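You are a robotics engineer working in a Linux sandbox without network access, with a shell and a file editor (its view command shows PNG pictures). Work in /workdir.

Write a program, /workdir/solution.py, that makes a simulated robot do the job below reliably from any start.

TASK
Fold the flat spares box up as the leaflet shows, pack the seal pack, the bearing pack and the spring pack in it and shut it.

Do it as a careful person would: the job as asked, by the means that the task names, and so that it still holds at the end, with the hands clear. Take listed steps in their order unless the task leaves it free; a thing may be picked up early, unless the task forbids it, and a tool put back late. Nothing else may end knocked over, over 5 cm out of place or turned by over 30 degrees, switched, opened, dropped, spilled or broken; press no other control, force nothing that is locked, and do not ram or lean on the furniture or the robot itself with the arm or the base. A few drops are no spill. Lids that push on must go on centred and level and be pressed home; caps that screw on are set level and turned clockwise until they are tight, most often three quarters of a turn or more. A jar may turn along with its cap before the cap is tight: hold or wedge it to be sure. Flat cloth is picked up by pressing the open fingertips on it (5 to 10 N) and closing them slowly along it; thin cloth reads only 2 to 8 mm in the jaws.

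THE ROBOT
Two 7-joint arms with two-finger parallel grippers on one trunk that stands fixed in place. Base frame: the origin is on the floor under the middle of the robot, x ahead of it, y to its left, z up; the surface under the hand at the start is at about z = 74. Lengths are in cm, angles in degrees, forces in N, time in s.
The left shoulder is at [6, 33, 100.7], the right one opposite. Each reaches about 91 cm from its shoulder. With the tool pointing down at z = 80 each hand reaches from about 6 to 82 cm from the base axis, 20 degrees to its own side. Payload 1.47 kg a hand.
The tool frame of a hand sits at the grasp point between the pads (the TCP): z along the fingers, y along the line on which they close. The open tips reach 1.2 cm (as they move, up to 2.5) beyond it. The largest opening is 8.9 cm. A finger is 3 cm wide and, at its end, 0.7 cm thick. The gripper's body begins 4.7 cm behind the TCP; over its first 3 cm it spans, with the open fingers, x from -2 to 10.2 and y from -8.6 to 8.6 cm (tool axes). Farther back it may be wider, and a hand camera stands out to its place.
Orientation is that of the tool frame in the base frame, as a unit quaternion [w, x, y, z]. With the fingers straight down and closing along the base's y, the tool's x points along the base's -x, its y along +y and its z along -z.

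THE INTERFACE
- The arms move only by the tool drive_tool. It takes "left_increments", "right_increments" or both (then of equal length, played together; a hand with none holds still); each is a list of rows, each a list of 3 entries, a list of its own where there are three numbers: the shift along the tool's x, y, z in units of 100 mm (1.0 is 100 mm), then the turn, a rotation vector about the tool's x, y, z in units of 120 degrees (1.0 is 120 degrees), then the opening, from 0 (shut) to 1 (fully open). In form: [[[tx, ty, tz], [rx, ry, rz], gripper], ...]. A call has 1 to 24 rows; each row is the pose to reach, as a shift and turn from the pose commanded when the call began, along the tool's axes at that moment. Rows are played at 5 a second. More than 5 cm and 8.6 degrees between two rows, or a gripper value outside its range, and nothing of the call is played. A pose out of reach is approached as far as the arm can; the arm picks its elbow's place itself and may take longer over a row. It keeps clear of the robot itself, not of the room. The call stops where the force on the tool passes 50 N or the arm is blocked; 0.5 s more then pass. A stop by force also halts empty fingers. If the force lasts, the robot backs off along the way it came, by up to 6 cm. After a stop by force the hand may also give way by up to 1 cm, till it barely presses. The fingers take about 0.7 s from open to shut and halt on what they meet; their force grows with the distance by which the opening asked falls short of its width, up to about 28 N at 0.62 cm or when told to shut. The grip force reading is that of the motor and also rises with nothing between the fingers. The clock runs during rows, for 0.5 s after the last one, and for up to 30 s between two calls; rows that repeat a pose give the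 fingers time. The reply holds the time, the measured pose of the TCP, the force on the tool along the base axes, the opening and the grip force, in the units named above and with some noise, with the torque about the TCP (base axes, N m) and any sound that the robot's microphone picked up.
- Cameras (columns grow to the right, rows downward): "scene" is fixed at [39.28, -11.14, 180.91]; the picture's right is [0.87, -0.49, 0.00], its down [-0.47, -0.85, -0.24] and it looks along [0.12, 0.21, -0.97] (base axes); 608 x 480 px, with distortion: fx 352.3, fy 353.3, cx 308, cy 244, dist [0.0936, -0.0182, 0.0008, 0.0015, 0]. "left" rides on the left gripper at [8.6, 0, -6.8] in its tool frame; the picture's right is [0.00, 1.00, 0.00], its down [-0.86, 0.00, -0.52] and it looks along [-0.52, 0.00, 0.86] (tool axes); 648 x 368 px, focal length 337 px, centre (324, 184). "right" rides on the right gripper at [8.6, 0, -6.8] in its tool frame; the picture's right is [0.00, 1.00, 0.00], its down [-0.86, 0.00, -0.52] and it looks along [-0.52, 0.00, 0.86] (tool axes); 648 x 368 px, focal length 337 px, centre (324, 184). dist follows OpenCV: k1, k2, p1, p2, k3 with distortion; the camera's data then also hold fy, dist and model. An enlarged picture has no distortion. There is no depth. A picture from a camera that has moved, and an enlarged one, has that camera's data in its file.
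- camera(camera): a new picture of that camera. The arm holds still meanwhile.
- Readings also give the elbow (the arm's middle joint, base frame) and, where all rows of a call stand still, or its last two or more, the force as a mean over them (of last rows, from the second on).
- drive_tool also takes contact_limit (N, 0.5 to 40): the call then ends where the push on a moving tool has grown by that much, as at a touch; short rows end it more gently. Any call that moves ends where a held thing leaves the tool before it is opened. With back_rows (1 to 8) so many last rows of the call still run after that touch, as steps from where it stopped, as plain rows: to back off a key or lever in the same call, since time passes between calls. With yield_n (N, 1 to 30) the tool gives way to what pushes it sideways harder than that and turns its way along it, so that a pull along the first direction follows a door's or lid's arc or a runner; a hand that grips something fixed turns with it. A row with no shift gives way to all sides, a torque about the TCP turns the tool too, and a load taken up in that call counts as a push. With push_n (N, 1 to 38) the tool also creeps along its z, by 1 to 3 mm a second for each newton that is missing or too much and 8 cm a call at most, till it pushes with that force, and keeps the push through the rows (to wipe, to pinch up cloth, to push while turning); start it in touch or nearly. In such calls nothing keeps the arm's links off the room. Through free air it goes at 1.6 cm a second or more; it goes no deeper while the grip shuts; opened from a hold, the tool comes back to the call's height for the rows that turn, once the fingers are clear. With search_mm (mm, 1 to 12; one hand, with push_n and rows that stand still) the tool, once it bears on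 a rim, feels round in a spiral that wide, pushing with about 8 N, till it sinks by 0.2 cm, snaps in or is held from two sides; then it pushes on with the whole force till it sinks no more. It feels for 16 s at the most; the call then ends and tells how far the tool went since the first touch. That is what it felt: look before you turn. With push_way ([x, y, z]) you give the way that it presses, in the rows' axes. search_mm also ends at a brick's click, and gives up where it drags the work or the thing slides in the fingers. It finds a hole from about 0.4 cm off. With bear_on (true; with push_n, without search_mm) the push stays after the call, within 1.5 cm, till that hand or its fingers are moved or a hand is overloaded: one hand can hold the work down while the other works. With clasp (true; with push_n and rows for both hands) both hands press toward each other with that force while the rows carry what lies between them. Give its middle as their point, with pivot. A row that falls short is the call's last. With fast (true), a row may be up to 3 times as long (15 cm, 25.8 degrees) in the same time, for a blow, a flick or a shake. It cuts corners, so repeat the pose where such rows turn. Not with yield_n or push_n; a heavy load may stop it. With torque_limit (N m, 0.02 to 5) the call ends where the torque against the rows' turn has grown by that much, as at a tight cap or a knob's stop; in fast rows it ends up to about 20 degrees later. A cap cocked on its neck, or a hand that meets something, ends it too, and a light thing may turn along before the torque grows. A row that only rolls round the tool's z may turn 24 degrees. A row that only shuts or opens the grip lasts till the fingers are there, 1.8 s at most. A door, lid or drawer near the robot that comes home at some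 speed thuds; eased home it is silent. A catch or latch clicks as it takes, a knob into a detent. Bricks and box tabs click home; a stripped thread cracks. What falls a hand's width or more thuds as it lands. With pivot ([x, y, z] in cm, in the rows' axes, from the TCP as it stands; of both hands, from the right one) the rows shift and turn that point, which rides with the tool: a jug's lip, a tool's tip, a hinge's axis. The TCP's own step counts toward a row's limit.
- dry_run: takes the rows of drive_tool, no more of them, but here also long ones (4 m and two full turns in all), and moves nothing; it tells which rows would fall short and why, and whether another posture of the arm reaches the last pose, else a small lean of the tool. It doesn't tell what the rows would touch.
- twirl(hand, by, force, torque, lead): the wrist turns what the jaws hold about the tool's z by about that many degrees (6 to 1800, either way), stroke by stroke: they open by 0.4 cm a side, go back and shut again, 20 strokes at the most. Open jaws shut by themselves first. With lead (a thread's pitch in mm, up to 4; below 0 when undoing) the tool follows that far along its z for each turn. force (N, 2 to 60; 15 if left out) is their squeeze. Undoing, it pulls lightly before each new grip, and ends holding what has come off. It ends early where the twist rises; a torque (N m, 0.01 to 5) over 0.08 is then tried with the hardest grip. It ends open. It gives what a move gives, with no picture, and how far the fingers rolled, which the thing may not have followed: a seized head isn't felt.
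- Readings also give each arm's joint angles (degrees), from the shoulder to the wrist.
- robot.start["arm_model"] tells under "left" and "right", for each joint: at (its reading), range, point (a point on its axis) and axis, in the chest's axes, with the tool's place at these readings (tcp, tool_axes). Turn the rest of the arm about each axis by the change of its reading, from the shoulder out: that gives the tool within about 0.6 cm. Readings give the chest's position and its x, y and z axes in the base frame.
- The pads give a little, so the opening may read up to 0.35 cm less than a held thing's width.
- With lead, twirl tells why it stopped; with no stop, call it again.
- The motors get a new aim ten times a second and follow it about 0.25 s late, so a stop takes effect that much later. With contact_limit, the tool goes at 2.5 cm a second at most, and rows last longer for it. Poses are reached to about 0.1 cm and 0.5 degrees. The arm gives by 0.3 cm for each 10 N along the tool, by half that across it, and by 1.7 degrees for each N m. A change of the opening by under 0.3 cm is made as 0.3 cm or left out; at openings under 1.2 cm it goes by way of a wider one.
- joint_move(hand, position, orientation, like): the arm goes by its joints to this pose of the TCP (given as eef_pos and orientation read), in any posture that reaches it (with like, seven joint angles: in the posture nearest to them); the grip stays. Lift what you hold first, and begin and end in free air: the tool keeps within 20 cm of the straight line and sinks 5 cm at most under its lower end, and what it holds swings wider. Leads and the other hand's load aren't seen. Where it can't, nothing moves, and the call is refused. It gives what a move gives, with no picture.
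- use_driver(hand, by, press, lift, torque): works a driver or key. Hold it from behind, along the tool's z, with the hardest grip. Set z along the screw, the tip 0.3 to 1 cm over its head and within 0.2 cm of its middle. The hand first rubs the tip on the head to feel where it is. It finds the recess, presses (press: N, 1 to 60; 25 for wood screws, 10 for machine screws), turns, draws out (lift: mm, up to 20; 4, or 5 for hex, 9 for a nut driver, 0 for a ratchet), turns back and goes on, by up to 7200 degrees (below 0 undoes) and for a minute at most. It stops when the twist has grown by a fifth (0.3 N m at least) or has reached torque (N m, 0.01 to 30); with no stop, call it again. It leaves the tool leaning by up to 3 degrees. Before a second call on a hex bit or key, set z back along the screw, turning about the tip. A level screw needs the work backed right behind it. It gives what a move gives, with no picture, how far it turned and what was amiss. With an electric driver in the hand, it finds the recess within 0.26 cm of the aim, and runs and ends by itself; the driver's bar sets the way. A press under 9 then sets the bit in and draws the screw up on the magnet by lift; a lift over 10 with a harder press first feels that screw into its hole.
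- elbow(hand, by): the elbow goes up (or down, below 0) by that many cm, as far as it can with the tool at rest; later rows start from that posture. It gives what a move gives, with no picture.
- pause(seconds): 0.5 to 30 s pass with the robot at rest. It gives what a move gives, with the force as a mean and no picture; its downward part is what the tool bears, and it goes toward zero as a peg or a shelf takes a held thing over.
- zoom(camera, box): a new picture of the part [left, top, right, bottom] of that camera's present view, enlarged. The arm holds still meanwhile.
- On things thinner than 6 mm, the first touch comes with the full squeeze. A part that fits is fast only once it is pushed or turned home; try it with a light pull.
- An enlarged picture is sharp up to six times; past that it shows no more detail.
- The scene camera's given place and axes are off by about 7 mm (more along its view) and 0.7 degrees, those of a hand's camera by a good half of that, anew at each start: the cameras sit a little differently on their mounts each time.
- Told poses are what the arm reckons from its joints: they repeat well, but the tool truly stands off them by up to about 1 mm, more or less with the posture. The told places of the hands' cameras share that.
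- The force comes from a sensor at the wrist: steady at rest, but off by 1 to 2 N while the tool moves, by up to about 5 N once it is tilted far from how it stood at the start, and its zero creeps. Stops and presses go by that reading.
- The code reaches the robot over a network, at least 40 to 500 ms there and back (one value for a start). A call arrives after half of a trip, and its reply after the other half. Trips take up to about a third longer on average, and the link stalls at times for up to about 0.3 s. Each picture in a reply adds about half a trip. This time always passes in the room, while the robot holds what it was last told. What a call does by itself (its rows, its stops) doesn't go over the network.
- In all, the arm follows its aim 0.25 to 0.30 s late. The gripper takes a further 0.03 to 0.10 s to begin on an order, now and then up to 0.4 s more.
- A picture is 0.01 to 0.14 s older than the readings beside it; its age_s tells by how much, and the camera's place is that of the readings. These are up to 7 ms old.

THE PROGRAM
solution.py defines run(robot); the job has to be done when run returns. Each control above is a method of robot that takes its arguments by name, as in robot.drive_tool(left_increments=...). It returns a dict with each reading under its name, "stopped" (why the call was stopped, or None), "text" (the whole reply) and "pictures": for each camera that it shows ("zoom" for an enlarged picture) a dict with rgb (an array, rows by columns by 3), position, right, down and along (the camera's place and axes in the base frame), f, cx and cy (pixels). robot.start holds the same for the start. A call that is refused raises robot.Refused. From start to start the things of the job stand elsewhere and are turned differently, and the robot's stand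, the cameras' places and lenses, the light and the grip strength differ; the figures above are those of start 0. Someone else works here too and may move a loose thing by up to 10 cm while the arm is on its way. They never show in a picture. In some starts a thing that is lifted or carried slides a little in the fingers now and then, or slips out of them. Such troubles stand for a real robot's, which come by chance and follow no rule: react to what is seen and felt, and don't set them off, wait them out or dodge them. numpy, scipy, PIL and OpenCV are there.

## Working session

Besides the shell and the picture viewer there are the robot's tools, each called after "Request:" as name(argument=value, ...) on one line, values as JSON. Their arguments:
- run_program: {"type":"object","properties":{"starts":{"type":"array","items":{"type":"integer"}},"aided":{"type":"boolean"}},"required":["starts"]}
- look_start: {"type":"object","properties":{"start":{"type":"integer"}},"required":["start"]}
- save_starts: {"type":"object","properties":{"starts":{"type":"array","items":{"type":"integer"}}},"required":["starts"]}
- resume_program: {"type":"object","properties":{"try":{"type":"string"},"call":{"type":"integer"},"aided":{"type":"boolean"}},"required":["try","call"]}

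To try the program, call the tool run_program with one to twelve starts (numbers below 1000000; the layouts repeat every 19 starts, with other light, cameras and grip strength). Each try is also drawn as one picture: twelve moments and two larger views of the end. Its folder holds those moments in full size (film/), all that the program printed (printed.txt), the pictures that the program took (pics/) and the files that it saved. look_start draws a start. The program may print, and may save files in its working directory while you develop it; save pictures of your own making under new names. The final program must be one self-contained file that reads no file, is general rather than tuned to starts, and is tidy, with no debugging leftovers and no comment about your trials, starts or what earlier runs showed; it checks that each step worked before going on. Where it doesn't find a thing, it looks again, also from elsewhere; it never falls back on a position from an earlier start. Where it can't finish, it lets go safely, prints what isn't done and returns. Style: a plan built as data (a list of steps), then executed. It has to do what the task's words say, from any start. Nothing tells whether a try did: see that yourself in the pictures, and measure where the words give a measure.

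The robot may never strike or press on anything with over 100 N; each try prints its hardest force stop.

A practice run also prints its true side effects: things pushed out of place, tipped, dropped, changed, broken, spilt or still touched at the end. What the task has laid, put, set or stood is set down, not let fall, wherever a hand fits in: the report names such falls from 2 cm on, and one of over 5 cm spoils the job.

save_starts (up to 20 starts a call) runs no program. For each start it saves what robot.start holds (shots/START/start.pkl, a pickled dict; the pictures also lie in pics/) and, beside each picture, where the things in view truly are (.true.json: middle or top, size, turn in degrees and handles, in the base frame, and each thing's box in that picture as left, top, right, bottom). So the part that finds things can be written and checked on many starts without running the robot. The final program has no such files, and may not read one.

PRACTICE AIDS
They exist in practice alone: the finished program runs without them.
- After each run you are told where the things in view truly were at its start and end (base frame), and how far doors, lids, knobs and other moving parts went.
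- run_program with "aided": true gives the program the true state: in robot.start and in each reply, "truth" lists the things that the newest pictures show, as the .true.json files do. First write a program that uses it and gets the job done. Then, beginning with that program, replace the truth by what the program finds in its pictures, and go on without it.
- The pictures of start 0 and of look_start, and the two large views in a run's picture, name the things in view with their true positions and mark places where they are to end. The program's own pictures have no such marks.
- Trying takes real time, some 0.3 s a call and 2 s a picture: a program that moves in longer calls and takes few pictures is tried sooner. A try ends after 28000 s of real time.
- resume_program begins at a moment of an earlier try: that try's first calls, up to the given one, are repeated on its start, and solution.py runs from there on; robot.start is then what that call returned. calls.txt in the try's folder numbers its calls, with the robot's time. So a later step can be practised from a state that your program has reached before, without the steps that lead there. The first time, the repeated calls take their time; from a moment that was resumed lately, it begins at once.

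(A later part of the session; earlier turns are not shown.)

Request:
run_program(starts=[27,28,30,31,32,35,36,23,19,52], aided=true)

```text
start 27: the program ran to its end; ended at 992 s after 509 calls; force stops 0; side effects: sb springs was dropped, not set down; spring pack was let fall 6 cm into its place; picture: runs/074_start27/film.png
truly, at the start (base frame, cm): flat spares box middle [58.6, -14.8, 74.1], turned -88.0 degrees; seal pack middle [49.6, 36.9, 74.9], turned -170.0 degrees; flat spares box inside top [58.8, -14.8, 74.3], turned -88.0 degrees; bearing pack middle [48.6, -35.7, 74.9], turned -99.0 degrees; spring pack middle [75.6, -33.5, 74.9], turned -133.0 degrees; flat spares box right front ear middle [50.1, -27.6, 74.1], turned to -0.0 degrees (shut 90.0, open 0.0); flat spares box left front ear middle [49.2, -2.6, 74.1], turned to -0.0 degrees (shut 90.0, open 0.0); flat spares box left side middle [58.2, -2.2, 74.1], turned to 0.0 degrees (shut 90.0, open 0.0); flat spares box inner wall middle [44.4, -15.3, 74.1], turned to -0.0 degrees (shut 90.0, open 0.0); flat spares box right side middle [59.0, -27.3, 74.1], turned to 0.0 degrees (shut 90.0, open 0.0); flat spares box wall top middle [47.0, -15.2, 74.1], turned to -0.0 degrees (shut 90.0, open 0.0); flat spares box front wall middle [49.8, -15.1, 74.1], turned to -0.0 degrees (shut 90.0, open 0.0); flat spares box left back ear middle [66.9, -1.9, 74.1], turned to 0.0 degrees (shut 90.0, open 0.0); flat spares box right back ear middle [67.8, -27.0, 74.1], turned to 0.0 degrees (shut 90.0, open 0.0); flat spares box back wall middle [67.4, -14.5, 74.1], turned to -0.0 degrees (shut 90.0, open 0.0); flat spares box left lid wing middle [75.6, -2.7, 74.1], turned to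 0.0 degrees (shut 90.0, open 0.0)
truly, at the end (base frame, cm): flat spares box middle [53.9, -5.2, 74.1], turned 92.0 degrees; seal pack middle [53.3, 0.5, 75.2], turned -88.0 degrees; flat spares box inside top [53.7, -5.2, 74.3], turned 92.0 degrees; bearing pack middle [53.4, -5.0, 75.2], turned 2.0 degrees; spring pack middle [53.8, -9.5, 75.2], turned 94.0 degrees; flat spares box left lid wing middle [42.4, -15.3, 83.4], turned to 90.3 degrees (shut 90.0, open 0.0); flat spares box right lid wing middle [41.7, 4.0, 83.4], turned to 92.0 degrees (shut 90.0, open 0.0); flat spares box lid flap middle [38.4, -5.8, 89.1], turned to 55.0 degrees (shut 90.0, open 0.0); flat spares box lid middle [40.7, -5.7, 82.2], turned to 18.9 degrees (shut 90.0, open 0.0); flat spares box right side middle [53.5, 5.0, 76.6], turned to 88.8 degrees (shut 90.0, open 0.0); flat spares box right back ear middle [47.8, 2.1, 76.6], turned to 96.5 degrees (shut 90.0, open 0.0); flat spares box left back ear middle [48.3, -12.8, 76.5], turned to 94.4 degrees (shut 90.0, open 0.0); flat spares box left side middle [54.2, -15.3, 76.6], turned to 90.9 degrees (shut 90.0, open 0.0); flat spares box wall top middle [60.0, -5.0, 79.0], turned to 80.8 degrees (shut 90.0, open 0.0); flat spares box back wall middle [45.6, -5.5, 75.7], turned to 39.5 degrees (shut 90.0, open 0.0); flat spares box inner wall middle [59.6, -5.0, 76.7], turned to 98.2 degrees (shut 90.0, open 0.0)
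truly, parts that move: flat spares box right front ear turns from 90 (shut) to 0 (open) degrees: -0 at the start, -22.2 to 153.9 on the way, 89.6 at the end; flat spares box left front ear turns from 90 (shut) to 0 (open) degrees: -0 at the start, -27.9 to 151.8 on the way, 89.6 at the end; flat spares box left side turns from 90 (shut) to 0 (open) degrees: 0 at the start, 0 to 146.5 on the way, 90.9 at the end; flat spares box inner wall turns from 90 (shut) to 0 (open) degrees: -0 at the start, -0 to 108.4 on the way, 98.2 at the end; flat spares box right side turns from 90 (shut) to 0 (open) degrees: 0 at the start, 0 to 144 on the way, 88.8 at the end; flat spares box wall top turns from 90 (shut) to 0 (open) degrees: -0 at the start, -0 to 97.8 on the way, 80.8 at the end; flat spares box front wall turns from 90 (shut) to 0 (open) degrees: -0 at the start, -0 to 91.1 on the way, 89.5 at the end; flat spares box left back ear turns from 90 (shut) to 0 (open) degrees: 0 at the start, -27.9 to 159.9 on the way, 94.4 at the end

start 28: the program ran to its end; ended at 947 s after 488 calls; force stops 0; side effects: none; picture: runs/074_start28/film.png
truly, at the start (base frame, cm): flat spares box middle [52.1, -8.7, 74.1], turned -75.0 degrees; seal pack middle [57.2, 34.2, 74.9], turned -180.0 degrees; flat spares box inside top [52.3, -8.6, 74.3], turned -75.0 degrees; bearing pack middle [69.6, -31.3, 74.9], turned -63.0 degrees; spring pack middle [49.2, -31.5, 74.9], turned 35.0 degrees; flat spares box left side middle [48.8, 3.4, 74.1], turned to 0.0 degrees (shut 90.0, open 0.0); flat spares box left front ear middle [40.1, 1.0, 74.1], turned to -0.0 degrees (shut 90.0, open 0.0); flat spares box right front ear middle [46.7, -23.2, 74.1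], turned to -0.0 degrees (shut 90.0, open 0.0); flat spares box left back ear middle [57.3, 5.7, 74.1], turned to 0.0 degrees (shut 90.0, open 0.0); flat spares box inner wall middle [38.4, -12.4, 74.1], turned to -0.0 degrees (shut 90.0, open 0.0); flat spares box wall top middle [40.9, -11.7, 74.1], turned to -0.0 degrees (shut 90.0, open 0.0); flat spares box front wall middle [43.6, -11.0, 74.1], turned to -0.0 degrees (shut 90.0, open 0.0); flat spares box right side middle [55.4, -20.8, 74.1], turned to 0.0 degrees (shut 90.0, open 0.0); flat spares box left lid wing middle [65.9, 7.0, 74.1], turned to 0.0 degrees (shut 90.0, open 0.0); flat spares box back wall middle [60.6, -6.4, 74.1], turned to -0.0 degrees (shut 90.0, open 0.0); flat spares box right back ear middle [63.9, -18.5, 74.1], turned to 0.0 degrees (shut 90.0, open 0.0)
truly, at the end (base frame, cm): flat spares box inside top [52.9, -5.4, 74.3], turned 91.0 degrees; flat spares box right lid wing middle [52.4, 4.2, 77.0], turned to 93.6 degrees (shut 90.0, open 0.0); flat spares box left lid wing middle [52.8, -15.1, 77.0], turned to 90.2 degrees (shut 90.0, open 0.0); flat spares box right side middle [52.9, 4.7, 76.6], turned to 89.5 degrees (shut 90.0, open 0.0); flat spares box left side middle [53.3, -15.5, 76.6], turned to 90.5 degrees (shut 90.0, open 0.0); flat spares box lid middle [52.4, -5.4, 78.8], turned to 94.1 degrees (shut 90.0, open 0.0); flat spares box wall top middle [59.2, -5.3, 79.0], turned to 80.8 degrees (shut 90.0, open 0.0); flat spares box back wall middle [46.6, -5.6, 76.6], turned to 87.5 degrees (shut 90.0, open 0.0); flat spares box lid flap middle [58.4, -5.3, 76.6], turned to 85.6 degrees (shut 90.0, open 0.0); flat spares box inner wall middle [58.8, -5.3, 76.7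], turned to 98.2 degrees (shut 90.0, open 0.0); flat spares box front wall middle [59.5, -5.3, 76.6], turned to 89.5 degrees (shut 90.0, open 0.0)
truly, parts that move: flat spares box left side turns from 90 (shut) to 0 (open) degrees: 0 at the start, -0.1 to 146.6 on the way, 90.5 at the end; flat spares box left front ear turns from 90 (shut) to 0 (open) degrees: -0 at the start, -27.9 to 148.5 on the way, 89.6 at the end; flat spares box right front ear turns from 90 (shut) to 0 (open) degrees: -0 at the start, -25.2 to 155 on the way, 89.6 at the end; flat spares box left back ear turns from 90 (shut) to 0 (open) degrees: 0 at the start, -27.9 to 159 on the way, 89.5 at the end; flat spares box inner wall turns from 90 (shut) to 0 (open) degrees: -0 at the start, -0 to 108.8 on the way, 98.2 at the end; flat spares box wall top turns from 90 (shut) to 0 (open) degrees: -0 at the start, -0 to 97.6 on the way, 80.8 at the end; flat spares box front wall turns from 90 (shut) to 0 (open) degrees: -0 at the start, -0 to 91.6 on the way, 89.5 at the end; flat spares box right side turns from 90 (shut) to 0 (open) degrees: 0 at the start, 0 to 145.1 on the way, 89.5 at the end

start 30: the program ran to its end; ended at 941 s after 468 calls; force stops 0; side effects: none; picture: runs/074_start30/film.png
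truly, at the start (base frame, cm): flat spares box middle [54.4, 5.1, 74.1], turned -93.0 degrees; seal pack middle [58.8, 29.8, 74.9], turned 98.0 degrees; flat spares box inside top [54.6, 5.1, 74.3], turned -93.0 degrees; bearing pack middle [60.4, -21.6, 74.9], turned 26.0 degrees; spring pack middle [72.3, -16.5, 74.9], turned -169.0 degrees; flat spares box right front ear middle [44.8, -6.9, 74.1], turned to -0.0 degrees (shut 90.0, open 0.0); flat spares box right side middle [53.7, -7.4, 74.1], turned to 0.0 degrees (shut 90.0, open 0.0); flat spares box left front ear middle [46.1, 18.1, 74.1], turned to -0.0 degrees (shut 90.0, open 0.0); flat spares box left side middle [55.1, 17.6, 74.1], turned to 0.0 degrees (shut 90.0, open 0.0); flat spares box inner wall middle [40.2, 5.9, 74.1], turned to -0.0 degrees (shut 90.0, open 0.0); flat spares box wall top middle [42.9, 5.7, 74.1], turned to -0.0 degrees (shut 90.0, open 0.0); flat spares box front wall middle [45.6, 5.6, 74.1], turned to -0.0 degrees (shut 90.0, open 0.0); flat spares box right back ear middle [62.5, -7.9, 74.1], turned to 0.0 degrees (shut 90.0, open 0.0); flat spares box left back ear middle [63.9, 17.1, 74.1], turned to 0.0 degrees (shut 90.0, open 0.0); flat spares box right lid wing middle [71.2, -7.3, 74.1], turned to 0.0 degrees (shut 90.0, open 0.0); flat spares box back wall middle [63.2, 4.6, 74.1], turned to -0.0 degrees (shut 90.0, open 0.0)
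truly, at the end (base frame, cm): flat spares box inside top [53.0, -6.2, 74.3], turned 89.0 degrees; flat spares box left lid wing middle [52.7, -15.9, 77.1], turned to 89.2 degrees (shut 90.0, open 0.0); flat spares box right lid wing middle [52.8, 3.4, 77.1], turned to 92.4 degrees (shut 90.0, open 0.0); flat spares box left side middle [53.1, -16.3, 76.6], turned to 91.5 degrees (shut 90.0, open 0.0); flat spares box right side middle [53.3, 3.9, 76.6], turned to 89.6 degrees (shut 90.0, open 0.0); flat spares box lid middle [52.5, -6.2, 78.9], turned to 93.0 degrees (shut 90.0, open 0.0); flat spares box wall top middle [59.3, -6.3, 79.0], turned to 80.8 degrees (shut 90.0, open 0.0); flat spares box back wall middle [46.7, -6.2, 76.6], turned to 87.4 degrees (shut 90.0, open 0.0); flat spares box lid flap middle [58.5, -6.3, 76.9], turned to 86.6 degrees (shut 90.0, open 0.0); flat spares box inner wall middle [58.9, -6.3, 76.7], turned to 98.3 degrees (shut 90.0, open 0.0); flat spares box front wall middle [59.6, -6.3, 76.6], turned to 89.5 degrees (shut 90.0, open 0.0)
truly, parts that move: flat spares box right front ear turns from 90 (shut) to 0 (open) degrees: -0 at the start, -26.7 to 151.2 on the way, 89.6 at the end; flat spares box right side turns from 90 (shut) to 0 (open) degrees: 0 at the start, 0 to 145.6 on the way, 89.6 at the end; flat spares box left front ear turns from 90 (shut) to 0 (open) degrees: -0 at the start, -27.9 to 150.2 on the way, 89.6 at the end; flat spares box left side turns from 90 (shut) to 0 (open) degrees: 0 at the start, 0 to 146.2 on the way, 91.5 at the end; flat spares box inner wall turns from 90 (shut) to 0 (open) degrees: -0 at the start, -0 to 108.5 on the way, 98.3 at the end; flat spares box wall top turns from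 90 (shut) to 0 (open) degrees: -0 at the start, -0 to 97.9 on the way, 80.8 at the end; flat spares box front wall turns from 90 (shut) to 0 (open) degrees: -0 at the start, -0 to 91.6 on the way, 89.5 at the end; flat spares box right back ear turns from 90 (shut) to 0 (open) degrees: 0 at the start, -26.7 to 158.5 on the way, 89.4 at the end

start 31: the program ran to its end; ended at 867 s after 365 calls; force stops 0; side effects: none; picture: runs/074_start31/film.png
truly, at the start (base frame, cm): flat spares box middle [57.9, -12.9, 74.1], turned 49.0 degrees; seal pack middle [70.8, 29.4, 74.9], turned -94.0 degrees; flat spares box inside top [57.8, -12.8, 74.3], turned 49.0 degrees; bearing pack middle [72.1, -36.7, 74.9], turned -119.0 degrees; spring pack middle [49.4, -32.5, 74.9], turned 50.0 degrees; flat spares box right lid wing middle [52.3, 7.2, 74.1], turned to 0.0 degrees (shut 90.0, open 0.0); flat spares box lid flap middle [39.0, 3.5, 74.1], turned to 0.0 degrees (shut 90.0, open 0.0); flat spares box lid middle [45.0, -1.7, 74.1], turned to -0.0 degrees (shut 90.0, open 0.0); flat spares box right back ear middle [59.5, 2.3, 74.1], turned to 0.0 degrees (shut 90.0, open 0.0); flat spares box back wall middle [51.2, -7.1, 74.1], turned to -0.0 degrees (shut 90.0, open 0.0); flat spares box left front ear middle [56.4, -28.3, 74.1], turned to -0.0 degrees (shut 90.0, open 0.0); flat spares box left side middle [49.6, -22.4, 74.1], turned to 0.0 degrees (shut 90.0, open 0.0); flat spares box left lid wing middle [37.2, -10.2, 74.1], turned to 0.0 degrees (shut 90.0, open 0.0); flat spares box left back ear middle [43.0, -16.6, 74.1], turned to 0.0 degrees (shut 90.0, open 0.0); flat spares box right side middle [66.1, -3.4, 74.1], turned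 to 0.0 degrees (shut 90.0, open 0.0); flat spares box front wall middle [64.6, -18.7, 74.1], turned to -0.0 degrees (shut 90.0, open 0.0)
truly, at the end (base frame, cm): flat spares box inside top [53.2, -6.0, 74.3], turned 90.0 degrees; flat spares box left lid wing middle [52.8, -15.7, 77.1], turned to 90.7 degrees (shut 90.0, open 0.0); flat spares box right lid wing middle [52.9, 3.7, 77.1], turned to 90.6 degrees (shut 90.0, open 0.0); flat spares box left side middle [53.2, -16.1, 76.6], turned to 90.2 degrees (shut 90.0, open 0.0); flat spares box right side middle [53.4, 4.2, 76.6], turned to 89.9 degrees (shut 90.0, open 0.0); flat spares box lid middle [52.6, -6.0, 78.8], turned to 93.7 degrees (shut 90.0, open 0.0); flat spares box wall top middle [59.4, -6.0, 79.0], turned to 80.7 degrees (shut 90.0, open 0.0); flat spares box back wall middle [46.8, -6.0, 76.6], turned to 87.4 degrees (shut 90.0, open 0.0); flat spares box lid flap middle [58.6, -6.0, 76.7], turned to 86.0 degrees (shut 90.0, open 0.0); flat spares box inner wall middle [59.0, -6.0, 76.7], turned to 98.3 degrees (shut 90.0, open 0.0); flat spares box front wall middle [59.8, -6.1, 76.6], turned to 89.5 degrees (shut 90.0, open 0.0)
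truly, parts that move: flat spares box right lid wing turns from 90 (shut) to 0 (open) degrees: 0 at the start, -0.3 to 154.2 on the way, 90.6 at the end; flat spares box lid flap turns from 90 (shut) to 0 (open) degrees: 0 at the start, 0 to 110.9 on the way, 86 at the end; flat spares box lid turns from 90 (shut) to 0 (open) degrees: -0 at the start, -0.9 to 93.7 on the way, 93.7 at the end; flat spares box right back ear turns from 90 (shut) to 0 (open) degrees: 0 at the start, -24.4 to 160.6 on the way, 89.4 at the end; flat spares box back wall turns from 90 (shut) to 0 (open) degrees: -0 at the start, -0.5 to 90.7 on the way, 87.4 at the end; flat spares box left front ear turns from 90 (shut) to 0 (open) degrees: -0 at the start, -27.9 to 149.4 on the way, 89.6 at the end; flat spares box left side turns from 90 (shut) to 0 (open) degrees: 0 at the start, 0 to 146.6 on the way, 90.2 at the end; flat spares box left lid wing turns from 90 (shut) to 0 (open) degrees: 0 at the start, 0 to 153.6 on the way, 90.7 at the end

start 32: the program ran to its end; ended at 858 s after 410 calls; force stops 0; side effects: none; picture: runs/074_start32/film.png
truly, at the start (base frame, cm): flat spares box middle [59.3, -1.1, 74.1], turned 61.0 degrees; seal pack middle [60.9, 25.5, 74.9], turned 96.0 degrees; flat spares box inside top [59.2, -1.0, 74.3], turned 61.0 degrees; bearing pack middle [55.1, -25.0, 74.9], turned -5.0 degrees; spring pack middle [64.7, -34.4, 74.9], turned -128.0 degrees; flat spares box right lid wing middle [49.8, 17.4, 74.1], turned to 0.0 degrees (shut 90.0, open 0.0); flat spares box lid flap middle [37.5, 11.2, 74.1], turned to -0.0 degrees (shut 90.0, open 0.0); flat spares box lid middle [44.4, 7.3, 74.1], turned to -0.0 degrees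 (shut 90.0, open 0.0); flat spares box left side middle [53.1, -12.1, 74.1], turned to 0.0 degrees (shut 90.0, open 0.0); flat spares box left front ear middle [61.0, -16.5, 74.1], turned to -0.0 degrees (shut 90.0, open 0.0); flat spares box right back ear middle [57.8, 14.1, 74.1], turned to 0.0 degrees (shut 90.0, open 0.0); flat spares box back wall middle [51.6, 3.2, 74.1], turned to -0.0 degrees (shut 90.0, open 0.0); flat spares box left back ear middle [45.5, -7.7, 74.1], turned to 0.0 degrees (shut 90.0, open 0.0); flat spares box left lid wing middle [38.5, -2.6, 74.1], turned to 0.0 degrees (shut 90.0, open 0.0); flat spares box right side middle [65.5, 9.8, 74.1], turned to 0.0 degrees (shut 90.0, open 0.0); flat spares box front wall middle [67.0, -5.4, 74.1], turned to -0.0 degrees (shut 90.0, open 0.0)
truly, at the end (base frame, cm): flat spares box right lid wing middle [52.6, 4.0, 77.1], turned to 92.0 degrees (shut 90.0, open 0.0); flat spares box left lid wing middle [53.0, -15.2, 77.1], turned to 92.5 degrees (shut 90.0, open 0.0); flat spares box right side middle [53.0, 4.6, 76.6], turned to 89.6 degrees (shut 90.0, open 0.0); flat spares box left side middle [53.5, -15.7, 76.6], turned to 90.9 degrees (shut 90.0, open 0.0); flat spares box lid middle [52.5, -5.6, 78.9], turned to 93.1 degrees (shut 90.0, open 0.0); flat spares box wall top middle [59.3, -5.5, 79.0], turned to 81.1 degrees (shut 90.0, open 0.0); flat spares box back wall middle [46.7, -5.8, 76.6], turned to 87.4 degrees (shut 90.0, open 0.0); flat spares box lid flap middle [58.5, -5.5, 76.9], turned to 86.6 degrees (shut 90.0, open 0.0); flat spares box inner wall middle [58.9, -5.5, 76.7], turned to 98.0 degrees (shut 90.0, open 0.0); flat spares box front wall middle [59.7,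 -5.5, 76.6], turned to 89.5 degrees (shut 90.0, open 0.0)
truly, parts that move: flat spares box right lid wing turns from 90 (shut) to 0 (open) degrees: 0 at the start, -0.2 to 156.2 on the way, 92 at the end; flat spares box lid flap turns from 90 (shut) to 0 (open) degrees: -0 at the start, -0.4 to 102.9 on the way, 86.6 at the end; flat spares box lid turns from 90 (shut) to 0 (open) degrees: -0 at the start, -0.9 to 93.1 on the way, 93.1 at the end; flat spares box left side turns from 90 (shut) to 0 (open) degrees: 0 at the start, 0 to 146.5 on the way, 90.9 at the end; flat spares box left front ear turns from 90 (shut) to 0 (open) degrees: -0 at the start, -27.9 to 147 on the way, 89.6 at the end; flat spares box right back ear turns from 90 (shut) to 0 (open) degrees: 0 at the start, -25.3 to 160.8 on the way, 89.4 at the end; flat spares box back wall turns from 90 (shut) to 0 (open) degrees: -0 at the start, -0.6 to 90.7 on the way, 87.4 at the end; flat spares box left back ear turns from 90 (shut) to 0 (open) degrees: 0 at the start, -27.9 to 159 on the way, 89.5 at the end

start 35: the program ran to its end; ended at 980 s after 388 calls; force stops 0; side effects: none; picture: runs/074_start35/film.png
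truly, at the start (base frame, cm): flat spares box middle [51.6, 16.2, 74.1], turned 82.0 degrees; seal pack middle [42.5, 41.0, 74.9], turned -65.0 degrees; flat spares box inside top [51.5, 16.2, 74.3], turned 82.0 degrees; bearing pack middle [46.4, -3.3, 74.9], turned 140.0 degrees; spring pack middle [44.4, -21.2, 74.9], turned -146.0 degrees; flat spares box left side middle [50.0, 3.8, 74.1], turned to 0.0 degrees (shut 90.0, open 0.0); flat spares box left back ear middle [41.3, 4.9, 74.1], turned to 0.0 degrees (shut 90.0, open 0.0); flat spares box left front ear middle [58.9, 2.6, 74.1], turned to -0.0 degrees (shut 90.0, open 0.0); flat spares box left lid wing middle [32.9, 7.1, 74.1], turned to 0.0 degrees (shut 90.0, open 0.0); flat spares box back wall middle [42.9, 17.4, 74.1], turned to -0.0 degrees (shut 90.0, open 0.0); flat spares box lid middle [34.7, 18.5, 74.1], turned to -0.0 degrees (shut 90.0, open 0.0); flat spares box right back ear middle [44.6, 29.8, 74.1], turned to 0.0 degrees (shut 90.0, open 0.0); flat spares box right lid wing middle [35.9, 29.9, 74.1], turned to 0.0 degrees (shut 90.0, open 0.0); flat spares box front wall middle [60.4, 15.0, 74.1], turned to -0.0 degrees (shut 90.0, open 0.0); flat spares box lid flap middle [26.9, 19.5, 74.1], turned to -0.0 degrees (shut 90.0, open 0.0); flat spares box wall top middle [63.1, 14.7, 74.1], turned to -0.0 degrees (shut 90.0, open 0.0)
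truly, at the end (base frame, cm): flat spares box inside top [53.3, -5.7, 74.3], turned 91.0 degrees; flat spares box left lid wing middle [53.1, -15.4, 77.2], turned to 92.3 degrees (shut 90.0, open 0.0); flat spares box right lid wing middle [52.9, 3.9, 77.2], turned to 92.0 degrees (shut 90.0, open 0.0); flat spares box left side middle [53.6, -15.8, 76.6], turned to 90.8 degrees (shut 90.0, open 0.0); flat spares box right side middle [53.3, 4.4, 76.6], turned to 89.8 degrees (shut 90.0, open 0.0); flat spares box lid middle [52.7, -5.7, 79.0], turned to 92.5 degrees (shut 90.0, open 0.0); flat spares box wall top middle [59.6, -5.7, 79.0], turned to 80.7 degrees (shut 90.0, open 0.0); flat spares box back wall middle [46.9, -5.8, 76.6], turned to 87.3 degrees (shut 90.0, open 0.0); flat spares box lid flap middle [58.7, -5.7, 77.0], turned to 87.1 degrees (shut 90.0, open 0.0); flat spares box inner wall middle [59.2, -5.7, 76.7], turned to 98.3 degrees (shut 90.0, open 0.0); flat spares box front wall middle [59.9, -5.7, 76.6], turned to 89.5 degrees (shut 90.0, open 0.0)
truly, parts that move: flat spares box left side turns from 90 (shut) to 0 (open) degrees: 0 at the start, 0 to 145.1 on the way, 90.8 at the end; flat spares box left back ear turns from 90 (shut) to 0 (open) degrees: 0 at the start, -25.1 to 159.1 on the way, 89.5 at the end; flat spares box left front ear turns from 90 (shut) to 0 (open) degrees: -0 at the start, -25.1 to 151.6 on the way, 89.6 at the end; flat spares box left lid wing turns from 90 (shut) to 0 (open) degrees: 0 at the start, -0.4 to 157.2 on the way, 92.3 at the end; flat spares box back wall turns from 90 (shut) to 0 (open) degrees: -0 at the start, -0.5 to 90.6 on the way, 87.3 at the end; flat spares box lid turns from 90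 (shut) to 0 (open) degrees: -0 at the start, -0 to 92.5 on the way, 92.5 at the end; flat spares box right back ear turns from 90 (shut) to 0 (open) degrees: 0 at the start, -27.9 to 157.2 on the way, 89.4 at the end; flat spares box right lid wing turns from 90 (shut) to 0 (open) degrees: 0 at the start, 0 to 155.7 on the way, 92 at the end

start 36: the program ran to its end; ended at 976 s after 385 calls; force stops 0; side effects: none; picture: runs/074_start36/film.png
truly, at the start (base frame, cm): flat spares box middle [45.2, -6.6, 74.1], turned -100.0 degrees; seal pack middle [46.6, 21.1, 74.9], turned 58.0 degrees; flat spares box inside top [45.4, -6.6, 74.3], turned -100.0 degrees; bearing pack middle [47.8, -46.2, 74.9], turned 38.0 degrees; spring pack middle [44.8, -31.1, 74.9], turned 152.0 degrees; flat spares box left front ear middle [38.5, 7.3, 74.1], turned to -0.0 degrees (shut 90.0, open 0.0); flat spares box left side middle [47.3, 5.8, 74.1], turned to 0.0 degrees (shut 90.0, open 0.0); flat spares box front wall middle [36.5, -5.1, 74.1], turned to -0.0 degrees (shut 90.0, open 0.0); flat spares box wall top middle [33.8, -4.6, 74.1], turned to -0.0 degrees (shut 90.0, open 0.0); flat spares box inner wall middle [31.2, -4.1, 74.1], turned to -0.0 degrees (shut 90.0, open 0.0); flat spares box right side middle [43.1, -19.0, 74.1], turned to 0.0 degrees (shut 90.0, open 0.0); flat spares box right front ear middle [34.2, -17.4, 74.1], turned to -0.0 degrees (shut 90.0, open 0.0); flat spares box left back ear middle [56.0, 4.3, 74.1], turned to 0.0 degrees (shut 90.0, open 0.0); flat spares box right back ear middle [51.7, -20.4, 74.1], turned to 0.0 degrees (shut 90.0, open 0.0); flat spares box back wall middle [53.9, -8.1, 74.1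], turned to -0.0 degrees (shut 90.0, open 0.0); flat spares box right lid wing middle [60.4, -20.8, 74.1], turned to 0.0 degrees (shut 90.0, open 0.0)
truly, at the end (base frame, cm): flat spares box inside top [52.9, -5.8, 74.3], turned 91.0 degrees; flat spares box right lid wing middle [52.5, 3.9, 77.2], turned to 91.1 degrees (shut 90.0, open 0.0); flat spares box left lid wing middle [52.9, -15.4, 77.2], turned to 91.5 degrees (shut 90.0, open 0.0); flat spares box right side middle [52.9, 4.4, 76.6], turned to 90.0 degrees (shut 90.0, open 0.0); flat spares box left side middle [53.3, -15.8, 76.6], turned to 91.5 degrees (shut 90.0, open 0.0); flat spares box lid middle [52.4, -5.8, 79.0], turned to 92.3 degrees (shut 90.0, open 0.0); flat spares box wall top middle [59.2, -5.6, 79.0], turned to 80.6 degrees (shut 90.0, open 0.0); flat spares box back wall middle [46.6, -5.9, 76.6], turned to 87.3 degrees (shut 90.0, open 0.0); flat spares box lid flap middle [58.4, -5.6, 77.0], turned to 87.3 degrees (shut 90.0, open 0.0); flat spares box inner wall middle [58.8, -5.6, 76.7], turned to 98.4 degrees (shut 90.0, open 0.0); flat spares box front wall middle [59.5, -5.6, 76.6], turned to 89.5 degrees (shut 90.0, open 0.0)
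truly, parts that move: flat spares box left front ear turns from 90 (shut) to 0 (open) degrees: -0 at the start, -27.9 to 146.6 on the way, 89.6 at the end; flat spares box left side turns from 90 (shut) to 0 (open) degrees: 0 at the start, 0 to 146.6 on the way, 91.5 at the end; flat spares box front wall turns from 90 (shut) to 0 (open) degrees: -0 at the start, -0 to 90.8 on the way, 89.5 at the end; flat spares box wall top turns from 90 (shut) to 0 (open) degrees: -0 at the start, -0 to 97.2 on the way, 80.6 at the end; flat spares box inner wall turns from 90 (shut) to 0 (open) degrees: -0 at the start, -0 to 108.7 on the way, 98.4 at the end; flat spares box right side turns from 90 (shut) to 0 (open) degrees: 0 at the start, 0 to 157.7 on the way, 90 at the end; flat spares box right front ear turns from 90 (shut) to 0 (open) degrees: -0 at the start, -68.8 to 153.1 on the way, 89.6 at the end; flat spares box left back ear turns from 90 (shut) to 0 (open) degrees: 0 at the start, -27.9 to 158.8 on the way, 89.5 at the end

start 23: the program ran to its end; ended at 1038 s after 440 calls; force stops 0; side effects: none; picture: runs/074_start23/film.png
truly, at the start (base frame, cm): flat spares box middle [53.5, -15.4, 74.1], turned -92.0 degrees; seal pack middle [47.8, 11.4, 74.9], turned -27.0 degrees; flat spares box inside top [53.7, -15.4, 74.3], turned -92.0 degrees; bearing pack middle [60.9, -40.7, 74.9], turned 86.0 degrees; spring pack middle [77.0, -44.8, 74.9], turned 82.0 degrees; flat spares box right front ear middle [44.2, -27.7, 74.1], turned to -0.0 degrees (shut 90.0, open 0.0); flat spares box right side middle [53.2, -28.0, 74.1], turned to 0.0 degrees (shut 90.0, open 0.0); flat spares box left front ear middle [44.9, -2.6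, 74.1], turned to -0.0 degrees (shut 90.0, open 0.0); flat spares box right back ear middle [61.9, -28.2, 74.1], turned to 0.0 degrees (shut 90.0, open 0.0); flat spares box left side middle [53.9, -2.9, 74.1], turned to 0.0 degrees (shut 90.0, open 0.0); flat spares box front wall middle [44.7, -15.1, 74.1], turned to -0.0 degrees (shut 90.0, open 0.0); flat spares box wall top middle [42.0, -15.1, 74.1], turned to -0.0 degrees (shut 90.0, open 0.0); flat spares box inner wall middle [39.3, -15.0, 74.1], turned to -0.0 degrees (shut 90.0, open 0.0); flat spares box right lid wing middle [70.6, -27.4, 74.1], turned to 0.0 degrees (shut 90.0, open 0.0); flat spares box back wall middle [62.4, -15.7, 74.1], turned to -0.0 degrees (shut 90.0, open 0.0); flat spares box left back ear middle [62.7, -3.1, 74.1], turned to 0.0 degrees (shut 90.0, open 0.0)
truly, at the end (base frame, cm): flat spares box inside top [53.4, -6.0, 74.3], turned 89.0 degrees; flat spares box right lid wing middle [53.3, 3.5, 76.9], turned to 93.8 degrees (shut 90.0, open 0.0); flat spares box left lid wing middle [52.8, -15.7, 76.9], turned to 90.3 degrees (shut 90.0, open 0.0); flat spares box right side middle [53.8, 4.1, 76.6], turned to 89.9 degrees (shut 90.0, open 0.0); flat spares box left side middle [53.3, -16.1, 76.6], turned to 91.3 degrees (shut 90.0, open 0.0); flat spares box lid middle [52.9, -6.0, 78.7], turned to 95.1 degrees (shut 90.0, open 0.0); flat spares box wall top middle [59.7, -6.2, 79.0], turned to 80.6 degrees (shut 90.0, open 0.0); flat spares box back wall middle [47.1, -5.9, 76.6], turned to 87.6 degrees (shut 90.0, open 0.0); flat spares box inner wall middle [59.3, -6.2, 76.7], turned to 98.4 degrees (shut 90.0, open 0.0); flat spares box lid flap middle [58.8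, -6.2, 76.4], turned to 84.6 degrees (shut 90.0, open 0.0); flat spares box front wall middle [60.0, -6.2, 76.6], turned to 89.5 degrees (shut 90.0, open 0.0)
truly, parts that move: flat spares box right front ear turns from 90 (shut) to 0 (open) degrees: -0 at the start, -27.9 to 147.5 on the way, 89.6 at the end; flat spares box right side turns from 90 (shut) to 0 (open) degrees: 0 at the start, 0 to 146.7 on the way, 89.9 at the end; flat spares box left front ear turns from 90 (shut) to 0 (open) degrees: -0 at the start, -23.2 to 152.1 on the way, 89.6 at the end; flat spares box right back ear turns from 90 (shut) to 0 (open) degrees: 0 at the start, -27.9 to 160.4 on the way, 89.4 at the end; flat spares box left side turns from 90 (shut) to 0 (open) degrees: 0 at the start, 0 to 144.4 on the way, 91.3 at the end; flat spares box front wall turns from 90 (shut) to 0 (open) degrees: -0 at the start, -0 to 91.2 on the way, 89.5 at the end; flat spares box wall top turns from 90 (shut) to 0 (open) degrees: -0 at the start, -0 to 97.3 on the way, 80.6 at the end; flat spares box inner wall turns from 90 (shut) to 0 (open) degrees: -0 at the start, -0 to 107.8 on the way, 98.4 at the end

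start 19: the program ran to its end; ended at 923 s after 435 calls; force stops 0; side effects: none; picture: runs/074_start19/film.png
truly, at the start (base frame, cm): flat spares box middle [56.6, 10.1, 74.1], turned -113.0 degrees; seal pack middle [52.6, 38.3, 74.9], turned -52.0 degrees; flat spares box inside top [56.8, 10.0, 74.3], turned -113.0 degrees; bearing pack middle [48.0, -8.1, 74.9], turned -16.0 degrees; spring pack middle [56.1, -22.4, 74.9], turned -174.0 degrees; flat spares box left front ear middle [53.4, 25.2, 74.1], turned to -0.0 degrees (shut 90.0, open 0.0); flat spares box wall top middle [46.0, 14.7, 74.1], turned to -0.0 degrees (shut 90.0, open 0.0); flat spares box inner wall middle [43.5, 15.8, 74.1], turned to -0.0 degrees (shut 90.0, open 0.0); flat spares box front wall middle [48.5, 13.6, 74.1], turned to -0.0 degrees (shut 90.0, open 0.0); flat spares box left side middle [61.6, 21.7, 74.1], turned to 0.0 degrees (shut 90.0, open 0.0); flat spares box right front ear middle [43.4, 2.2, 74.1], turned to -0.0 degrees (shut 90.0, open 0.0); flat spares box left back ear middle [69.7, 18.2, 74.1], turned to 0.0 degrees (shut 90.0, open 0.0); flat spares box right side middle [51.6, -1.4, 74.1], turned to 0.0 degrees (shut 90.0, open 0.0); flat spares box back wall middle [64.7, 6.6, 74.1], turned to -0.0 degrees (shut 90.0, open 0.0); flat spares box right back ear middle [59.7, -4.9, 74.1], turned to 0.0 degrees (shut 90.0, open 0.0); flat spares box left lid wing middle [77.2, 13.7, 74.1], turned to 0.0 degrees (shut 90.0, open 0.0)
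truly, at the end (base frame, cm): flat spares box inside top [53.3, -5.8, 74.3], turned 91.0 degrees; flat spares box left lid wing middle [53.2, -15.5, 77.2], turned to 92.2 degrees (shut 90.0, open 0.0); flat spares box right lid wing middle [52.9, 3.7, 77.2], turned to 94.7 degrees (shut 90.0, open 0.0); flat spares box left side middle [53.6, -16.0, 76.6], turned to 90.6 degrees (shut 90.0, open 0.0); flat spares box right side middle [53.3, 4.3, 76.6], turned to 90.1 degrees (shut 90.0, open 0.0); flat spares box lid middle [52.7, -5.9, 79.0], turned to 92.3 degrees (shut 90.0, open 0.0); flat spares box wall top middle [59.6, -5.7, 79.0], turned to 80.6 degrees (shut 90.0, open 0.0); flat spares box back wall middle [46.9, -6.0, 76.6], turned to 87.3 degrees (shut 90.0, open 0.0); flat spares box lid flap middle [58.7, -5.8, 77.1], turned to 87.3 degrees (shut 90.0, open 0.0); flat spares box inner wall middle [59.2, -5.7, 76.7], turned to 98.4 degrees (shut 90.0, open 0.0); flat spares box front wall middle [59.9, -5.7, 76.6], turned to 89.5 degrees (shut 90.0, open 0.0)
truly, parts that move: flat spares box left front ear turns from 90 (shut) to 0 (open) degrees: -0 at the start, -26.5 to 150.9 on the way, 89.6 at the end; flat spares box wall top turns from 90 (shut) to 0 (open) degrees: -0 at the start, -0 to 97.7 on the way, 80.6 at the end; flat spares box inner wall turns from 90 (shut) to 0 (open) degrees: -0 at the start, -0 to 108.8 on the way, 98.4 at the end; flat spares box front wall turns from 90 (shut) to 0 (open) degrees: -0 at the start, -0 to 90.8 on the way, 89.5 at the end; flat spares box left side turns from 90 (shut) to 0 (open) degrees: 0 at the start, 0 to 145.6 on the way, 90.6 at the end; flat spares box right front ear turns from 90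 (shut) to 0 (open) degrees: -0 at the start, -70.4 to 150.5 on the way, 89.6 at the end; flat spares box left back ear turns from 90 (shut) to 0 (open) degrees: 0 at the start, -26.5 to 159 on the way, 89.4 at the end; flat spares box right side turns from 90 (shut) to 0 (open) degrees: 0 at the start, 0 to 158.2 on the way, 90.1 at the end

start 52: the program ran to its end; ended at 997 s after 413 calls; force stops 0; side effects: none; picture: runs/074_start52/film.png
truly, at the start (base frame, cm): flat spares box middle [63.3, 0.6, 74.1], turned -13.0 degrees; seal pack middle [64.6, 35.1, 74.9], turned 55.0 degrees; flat spares box inside top [63.3, 0.7, 74.3], turned -13.0 degrees; bearing pack middle [55.0, -24.2, 74.9], turned 179.0 degrees; spring pack middle [55.6, -35.5, 74.9], turned 21.0 degrees; flat spares box left back ear middle [53.1, 12.0, 74.1], turned to 0.0 degrees (shut 90.0, open 0.0); flat spares box left side middle [51.0, 3.4, 74.1], turned to 0.0 degrees (shut 90.0, open 0.0); flat spares box left lid wing middle [56.1, 20.1, 74.1], turned to 0.0 degrees (shut 90.0, open 0.0); flat spares box left front ear middle [49.0, -5.3, 74.1], turned to -0.0 degrees (shut 90.0, open 0.0); flat spares box inner wall middle [60.0, -13.3, 74.1], turned to -0.0 degrees (shut 90.0, open 0.0); flat spares box wall top middle [60.6, -10.7, 74.1], turned to -0.0 degrees (shut 90.0, open 0.0); flat spares box back wall middle [65.3, 9.2, 74.1], turned to -0.0 degrees (shut 90.0, open 0.0); flat spares box front wall middle [61.3, -8.0, 74.1], turned to -0.0 degrees (shut 90.0, open 0.0); flat spares box lid middle [67.2, 17.2, 74.1], turned to -0.0 degrees (shut 90.0, open 0.0); flat spares box lid flap middle [69.0, 24.9, 74.1], turned to 0.0 degrees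 (shut 90.0, open 0.0); flat spares box right front ear middle [73.5, -11.0, 74.1], turned to -0.0 degrees (shut 90.0, open 0.0)
truly, at the end (base frame, cm): flat spares box left lid wing middle [53.3, -16.6, 77.1], turned to 88.3 degrees (shut 90.0, open 0.0); flat spares box right lid wing middle [54.2, 2.8, 77.1], turned to 94.0 degrees (shut 90.0, open 0.0); flat spares box left side middle [53.7, -17.0, 76.6], turned to 90.1 degrees (shut 90.0, open 0.0); flat spares box right side middle [54.7, 3.3, 76.6], turned to 89.7 degrees (shut 90.0, open 0.0); flat spares box lid middle [53.5, -6.8, 78.8], turned to 93.5 degrees (shut 90.0, open 0.0); flat spares box wall top middle [60.3, -7.1, 79.0], turned to 80.6 degrees (shut 90.0, open 0.0); flat spares box back wall middle [47.7, -6.5, 76.6], turned to 87.5 degrees (shut 90.0, open 0.0); flat spares box lid flap middle [59.5, -7.1, 76.8], turned to 86.2 degrees (shut 90.0, open 0.0); flat spares box inner wall middle [59.9, -7.1, 76.7], turned to 98.4 degrees (shut 90.0, open 0.0); flat spares box front wall middle [60.7, -7.1, 76.6], turned to 89.5 degrees (shut 90.0, open 0.0)
truly, parts that move: flat spares box left back ear turns from 90 (shut) to 0 (open) degrees: 0 at the start, -19.7 to 162.5 on the way, 89.4 at the end; flat spares box left side turns from 90 (shut) to 0 (open) degrees: 0 at the start, 0 to 143.1 on the way, 90.1 at the end; flat spares box left lid wing turns from 90 (shut) to 0 (open) degrees: 0 at the start, -0.5 to 149.6 on the way, 88.3 at the end; flat spares box left front ear turns from 90 (shut) to 0 (open) degrees: -0 at the start, -19.7 to 152.1 on the way, 89.6 at the end; flat spares box inner wall turns from 90 (shut) to 0 (open) degrees: -0 at the start, -0 to 109.2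 on the way, 98.4 at the end; flat spares box wall top turns from 90 (shut) to 0 (open) degrees: -0 at the start, -0 to 97.3 on the way, 80.6 at the end; flat spares box back wall turns from 90 (shut) to 0 (open) degrees: -0 at the start, -0.6 to 90.7 on the way, 87.5 at the end; flat spares box front wall turns from 90 (shut) to 0 (open) degrees: -0 at the start, -0 to 91.2 on the way, 89.5 at the end
```

```bash
cd /workdir; cp -r src src_074; cd src; for d in ../runs/074*; do echo "== $d"; grep -v "^\[\|look\|held thing left\|heard" $d/log.txt | cut -c1-130; done; grep -A30 "pack the spring" ../runs/074_start27/log.txt | grep -v "^  \[.*look" | head -5
```

```text
== ../runs/074_start19
lift the right side: it did not work
fold the left side up: it did not work
   [363] STOP stopped in row 7 (left hand): the force on the tool changed by as much as was asked; the commanded pose now lies on 
  [366] pack seal pack True [-0.43 -0.07]
   [408] STOP stopped in row 7 (right hand): the force on the tool changed by as much as was asked; the commanded pose now lies on
The box is folded, packed and shut.
== ../runs/074_start23
lift the left side: it did not work
fold the right wing in: it did not work
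pack the seal pack: the fingers missed the seal pack
   [383] STOP stopped in row 7 (left hand): the force on the tool changed by as much as was asked; the commanded pose now lies on 
   [398] STOP stopped in row 7 (right hand): the force on the tool changed by as much as was asked; the commanded pose now lies on
  [401] pack bearing pack True [-0.35  0.23]
The box is folded, packed and shut.
== ../runs/074_start27
   [15] STOP stopped in row 1 (right hand): the force on the tool changed by as much as was asked; the commanded pose now lies on 
lift the right side: it did not work
lift the right side: it did not work
lift the right side: it did not work
lift the left side: it did not work
lift the left side: it did not work
   [407] STOP stopped in row 7 (left hand): the force on the tool changed by as much as was asked; the commanded pose now lies on 
  [410] pack seal pack True [-0.35  0.07]
   [423] STOP stopped in row 7 (right hand): the force on the tool changed by as much as was asked; the commanded pose now lies on
pack the bearing pack: it did not work
   [442] STOP stopped in row 7 (right hand): the force on the tool changed by as much as was asked; the commanded pose now lies on
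   [452] STOP right hand out of reach, approached as far as the arm can: row 12 (row 12: joint 4 at its end (1 is at the shoulder)
pack the spring pack: a pose is out of reach
   [455] STOP right hand out of reach, approached as far as the arm can: row 1 (row 1: the arm is stretched; short by 2.4 cm and 0
   [474] STOP right hand out of reach, approached as far as the arm can: row 9 (row 9: the arm is stretched; short by 0.6 cm and 1
pack the spring pack: a pose is out of reach
   [479] STOP right hand out of reach, approached as far as the arm can: row 12 (row 12: joint 4 at its end (1 is at the shoulder)
pack the spring pack: a pose is out of reach
   [482] STOP right hand out of reach, approached as far as the arm can: row 1 (row 1: the arm is stretched; short by 2.9 cm and 0
  [488] pack spring pack False None
   [491] STOP right hand out of reach, approached as far as the arm can: row 2 (row 2: the arm is stretched; short by 1.8 cm and 0
Not done: pack the spring pack; count the packs in the tray; shut the lid
== ../runs/074_start28
lift the right side: it did not work
lift the right side: it did not work
lift the right side: it did not work
lift the left side: it did not work
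lift the left side: it did not work
lift the left side: it did not work
lift the left side: it did not work
  [415] pack seal pack True [-0.43 -0.08]
   [428] STOP stopped in row 7 (right hand): the force on the tool changed by as much as was asked; the commanded pose now lies on
pack the bearing pack: it did not work
The box is folded, packed and shut.
== ../runs/074_start30
lift the right side: it did not work
lift the right side: it did not work
lift the left side: it did not work
fold the front wall up: the pad lost the edge
   [409] STOP stopped in row 7 (left hand): the force on the tool changed by as much as was asked; the commanded pose now lies on 
  [412] pack seal pack True [-0.52  0.05]
   [425] STOP stopped in row 7 (right hand): the force on the tool changed by as much as was asked; the commanded pose now lies on
The box is folded, packed and shut.
== ../runs/074_start31
fold the right wing in: it did not work
fold the right wing in: it did not work
  [310] pack seal pack True [-0.48  0.11]
The box is folded, packed and shut.
== ../runs/074_start32
lift the right side: it did not work
lift the left side: it did not work
pack the seal pack: the fingers missed the seal pack
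  [336] pack seal pack False None
The box is folded, packed and shut.
== ../runs/074_start35
set the packs aside: the fingers missed the spring pack
lift the right side: it did not work
lift the left side: it did not work
  [333] pack seal pack True [-0.39 -0.02]
   [361] STOP stopped in row 7 (right hand): the force on the tool changed by as much as was asked; the commanded pose now lies on
The box is folded, packed and shut.
== ../runs/074_start36
fold the left side up: it did not work
  [329] pack seal pack True [-0.34  0.07]
   [341] STOP stopped in row 7 (right hand): the force on the tool changed by as much as was asked; the commanded pose now lies on
  [344] pack bearing pack True [0.13 0.32]
The box is folded, packed and shut.
== ../runs/074_start52
fold the right wing in: it did not work
   [332] STOP stopped in row 7 (left hand): the force on the tool changed by as much as was asked; the commanded pose now lies on 
  [335] pack seal pack True [-0.41 -0.09]
pack the bearing pack: the fingers missed the bearing pack
  [354] pack bearing pack False None
   [386] STOP stopped in row 7 (right hand): the force on the tool changed by as much as was asked; the commanded pose now lies on
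The box is folded, packed and shut.
[450] t=890 pack the spring pack
   [452] STOP right hand out of reach, approached as far as the arm can: row 12 (row 12: joint 4 at its end (1 is at the shoulder); short by 3.0
pack the spring pack: a pose is out of reach
   [455] STOP right hand out of reach, approached as far as the arm can: row 1 (row 1: the arm is stretched; short by 2.4 cm and 0.0 degrees)
   [465] STOP stopped in row 13 (right hand): the held thing left the tool; the commanded pose is now the measured one
```

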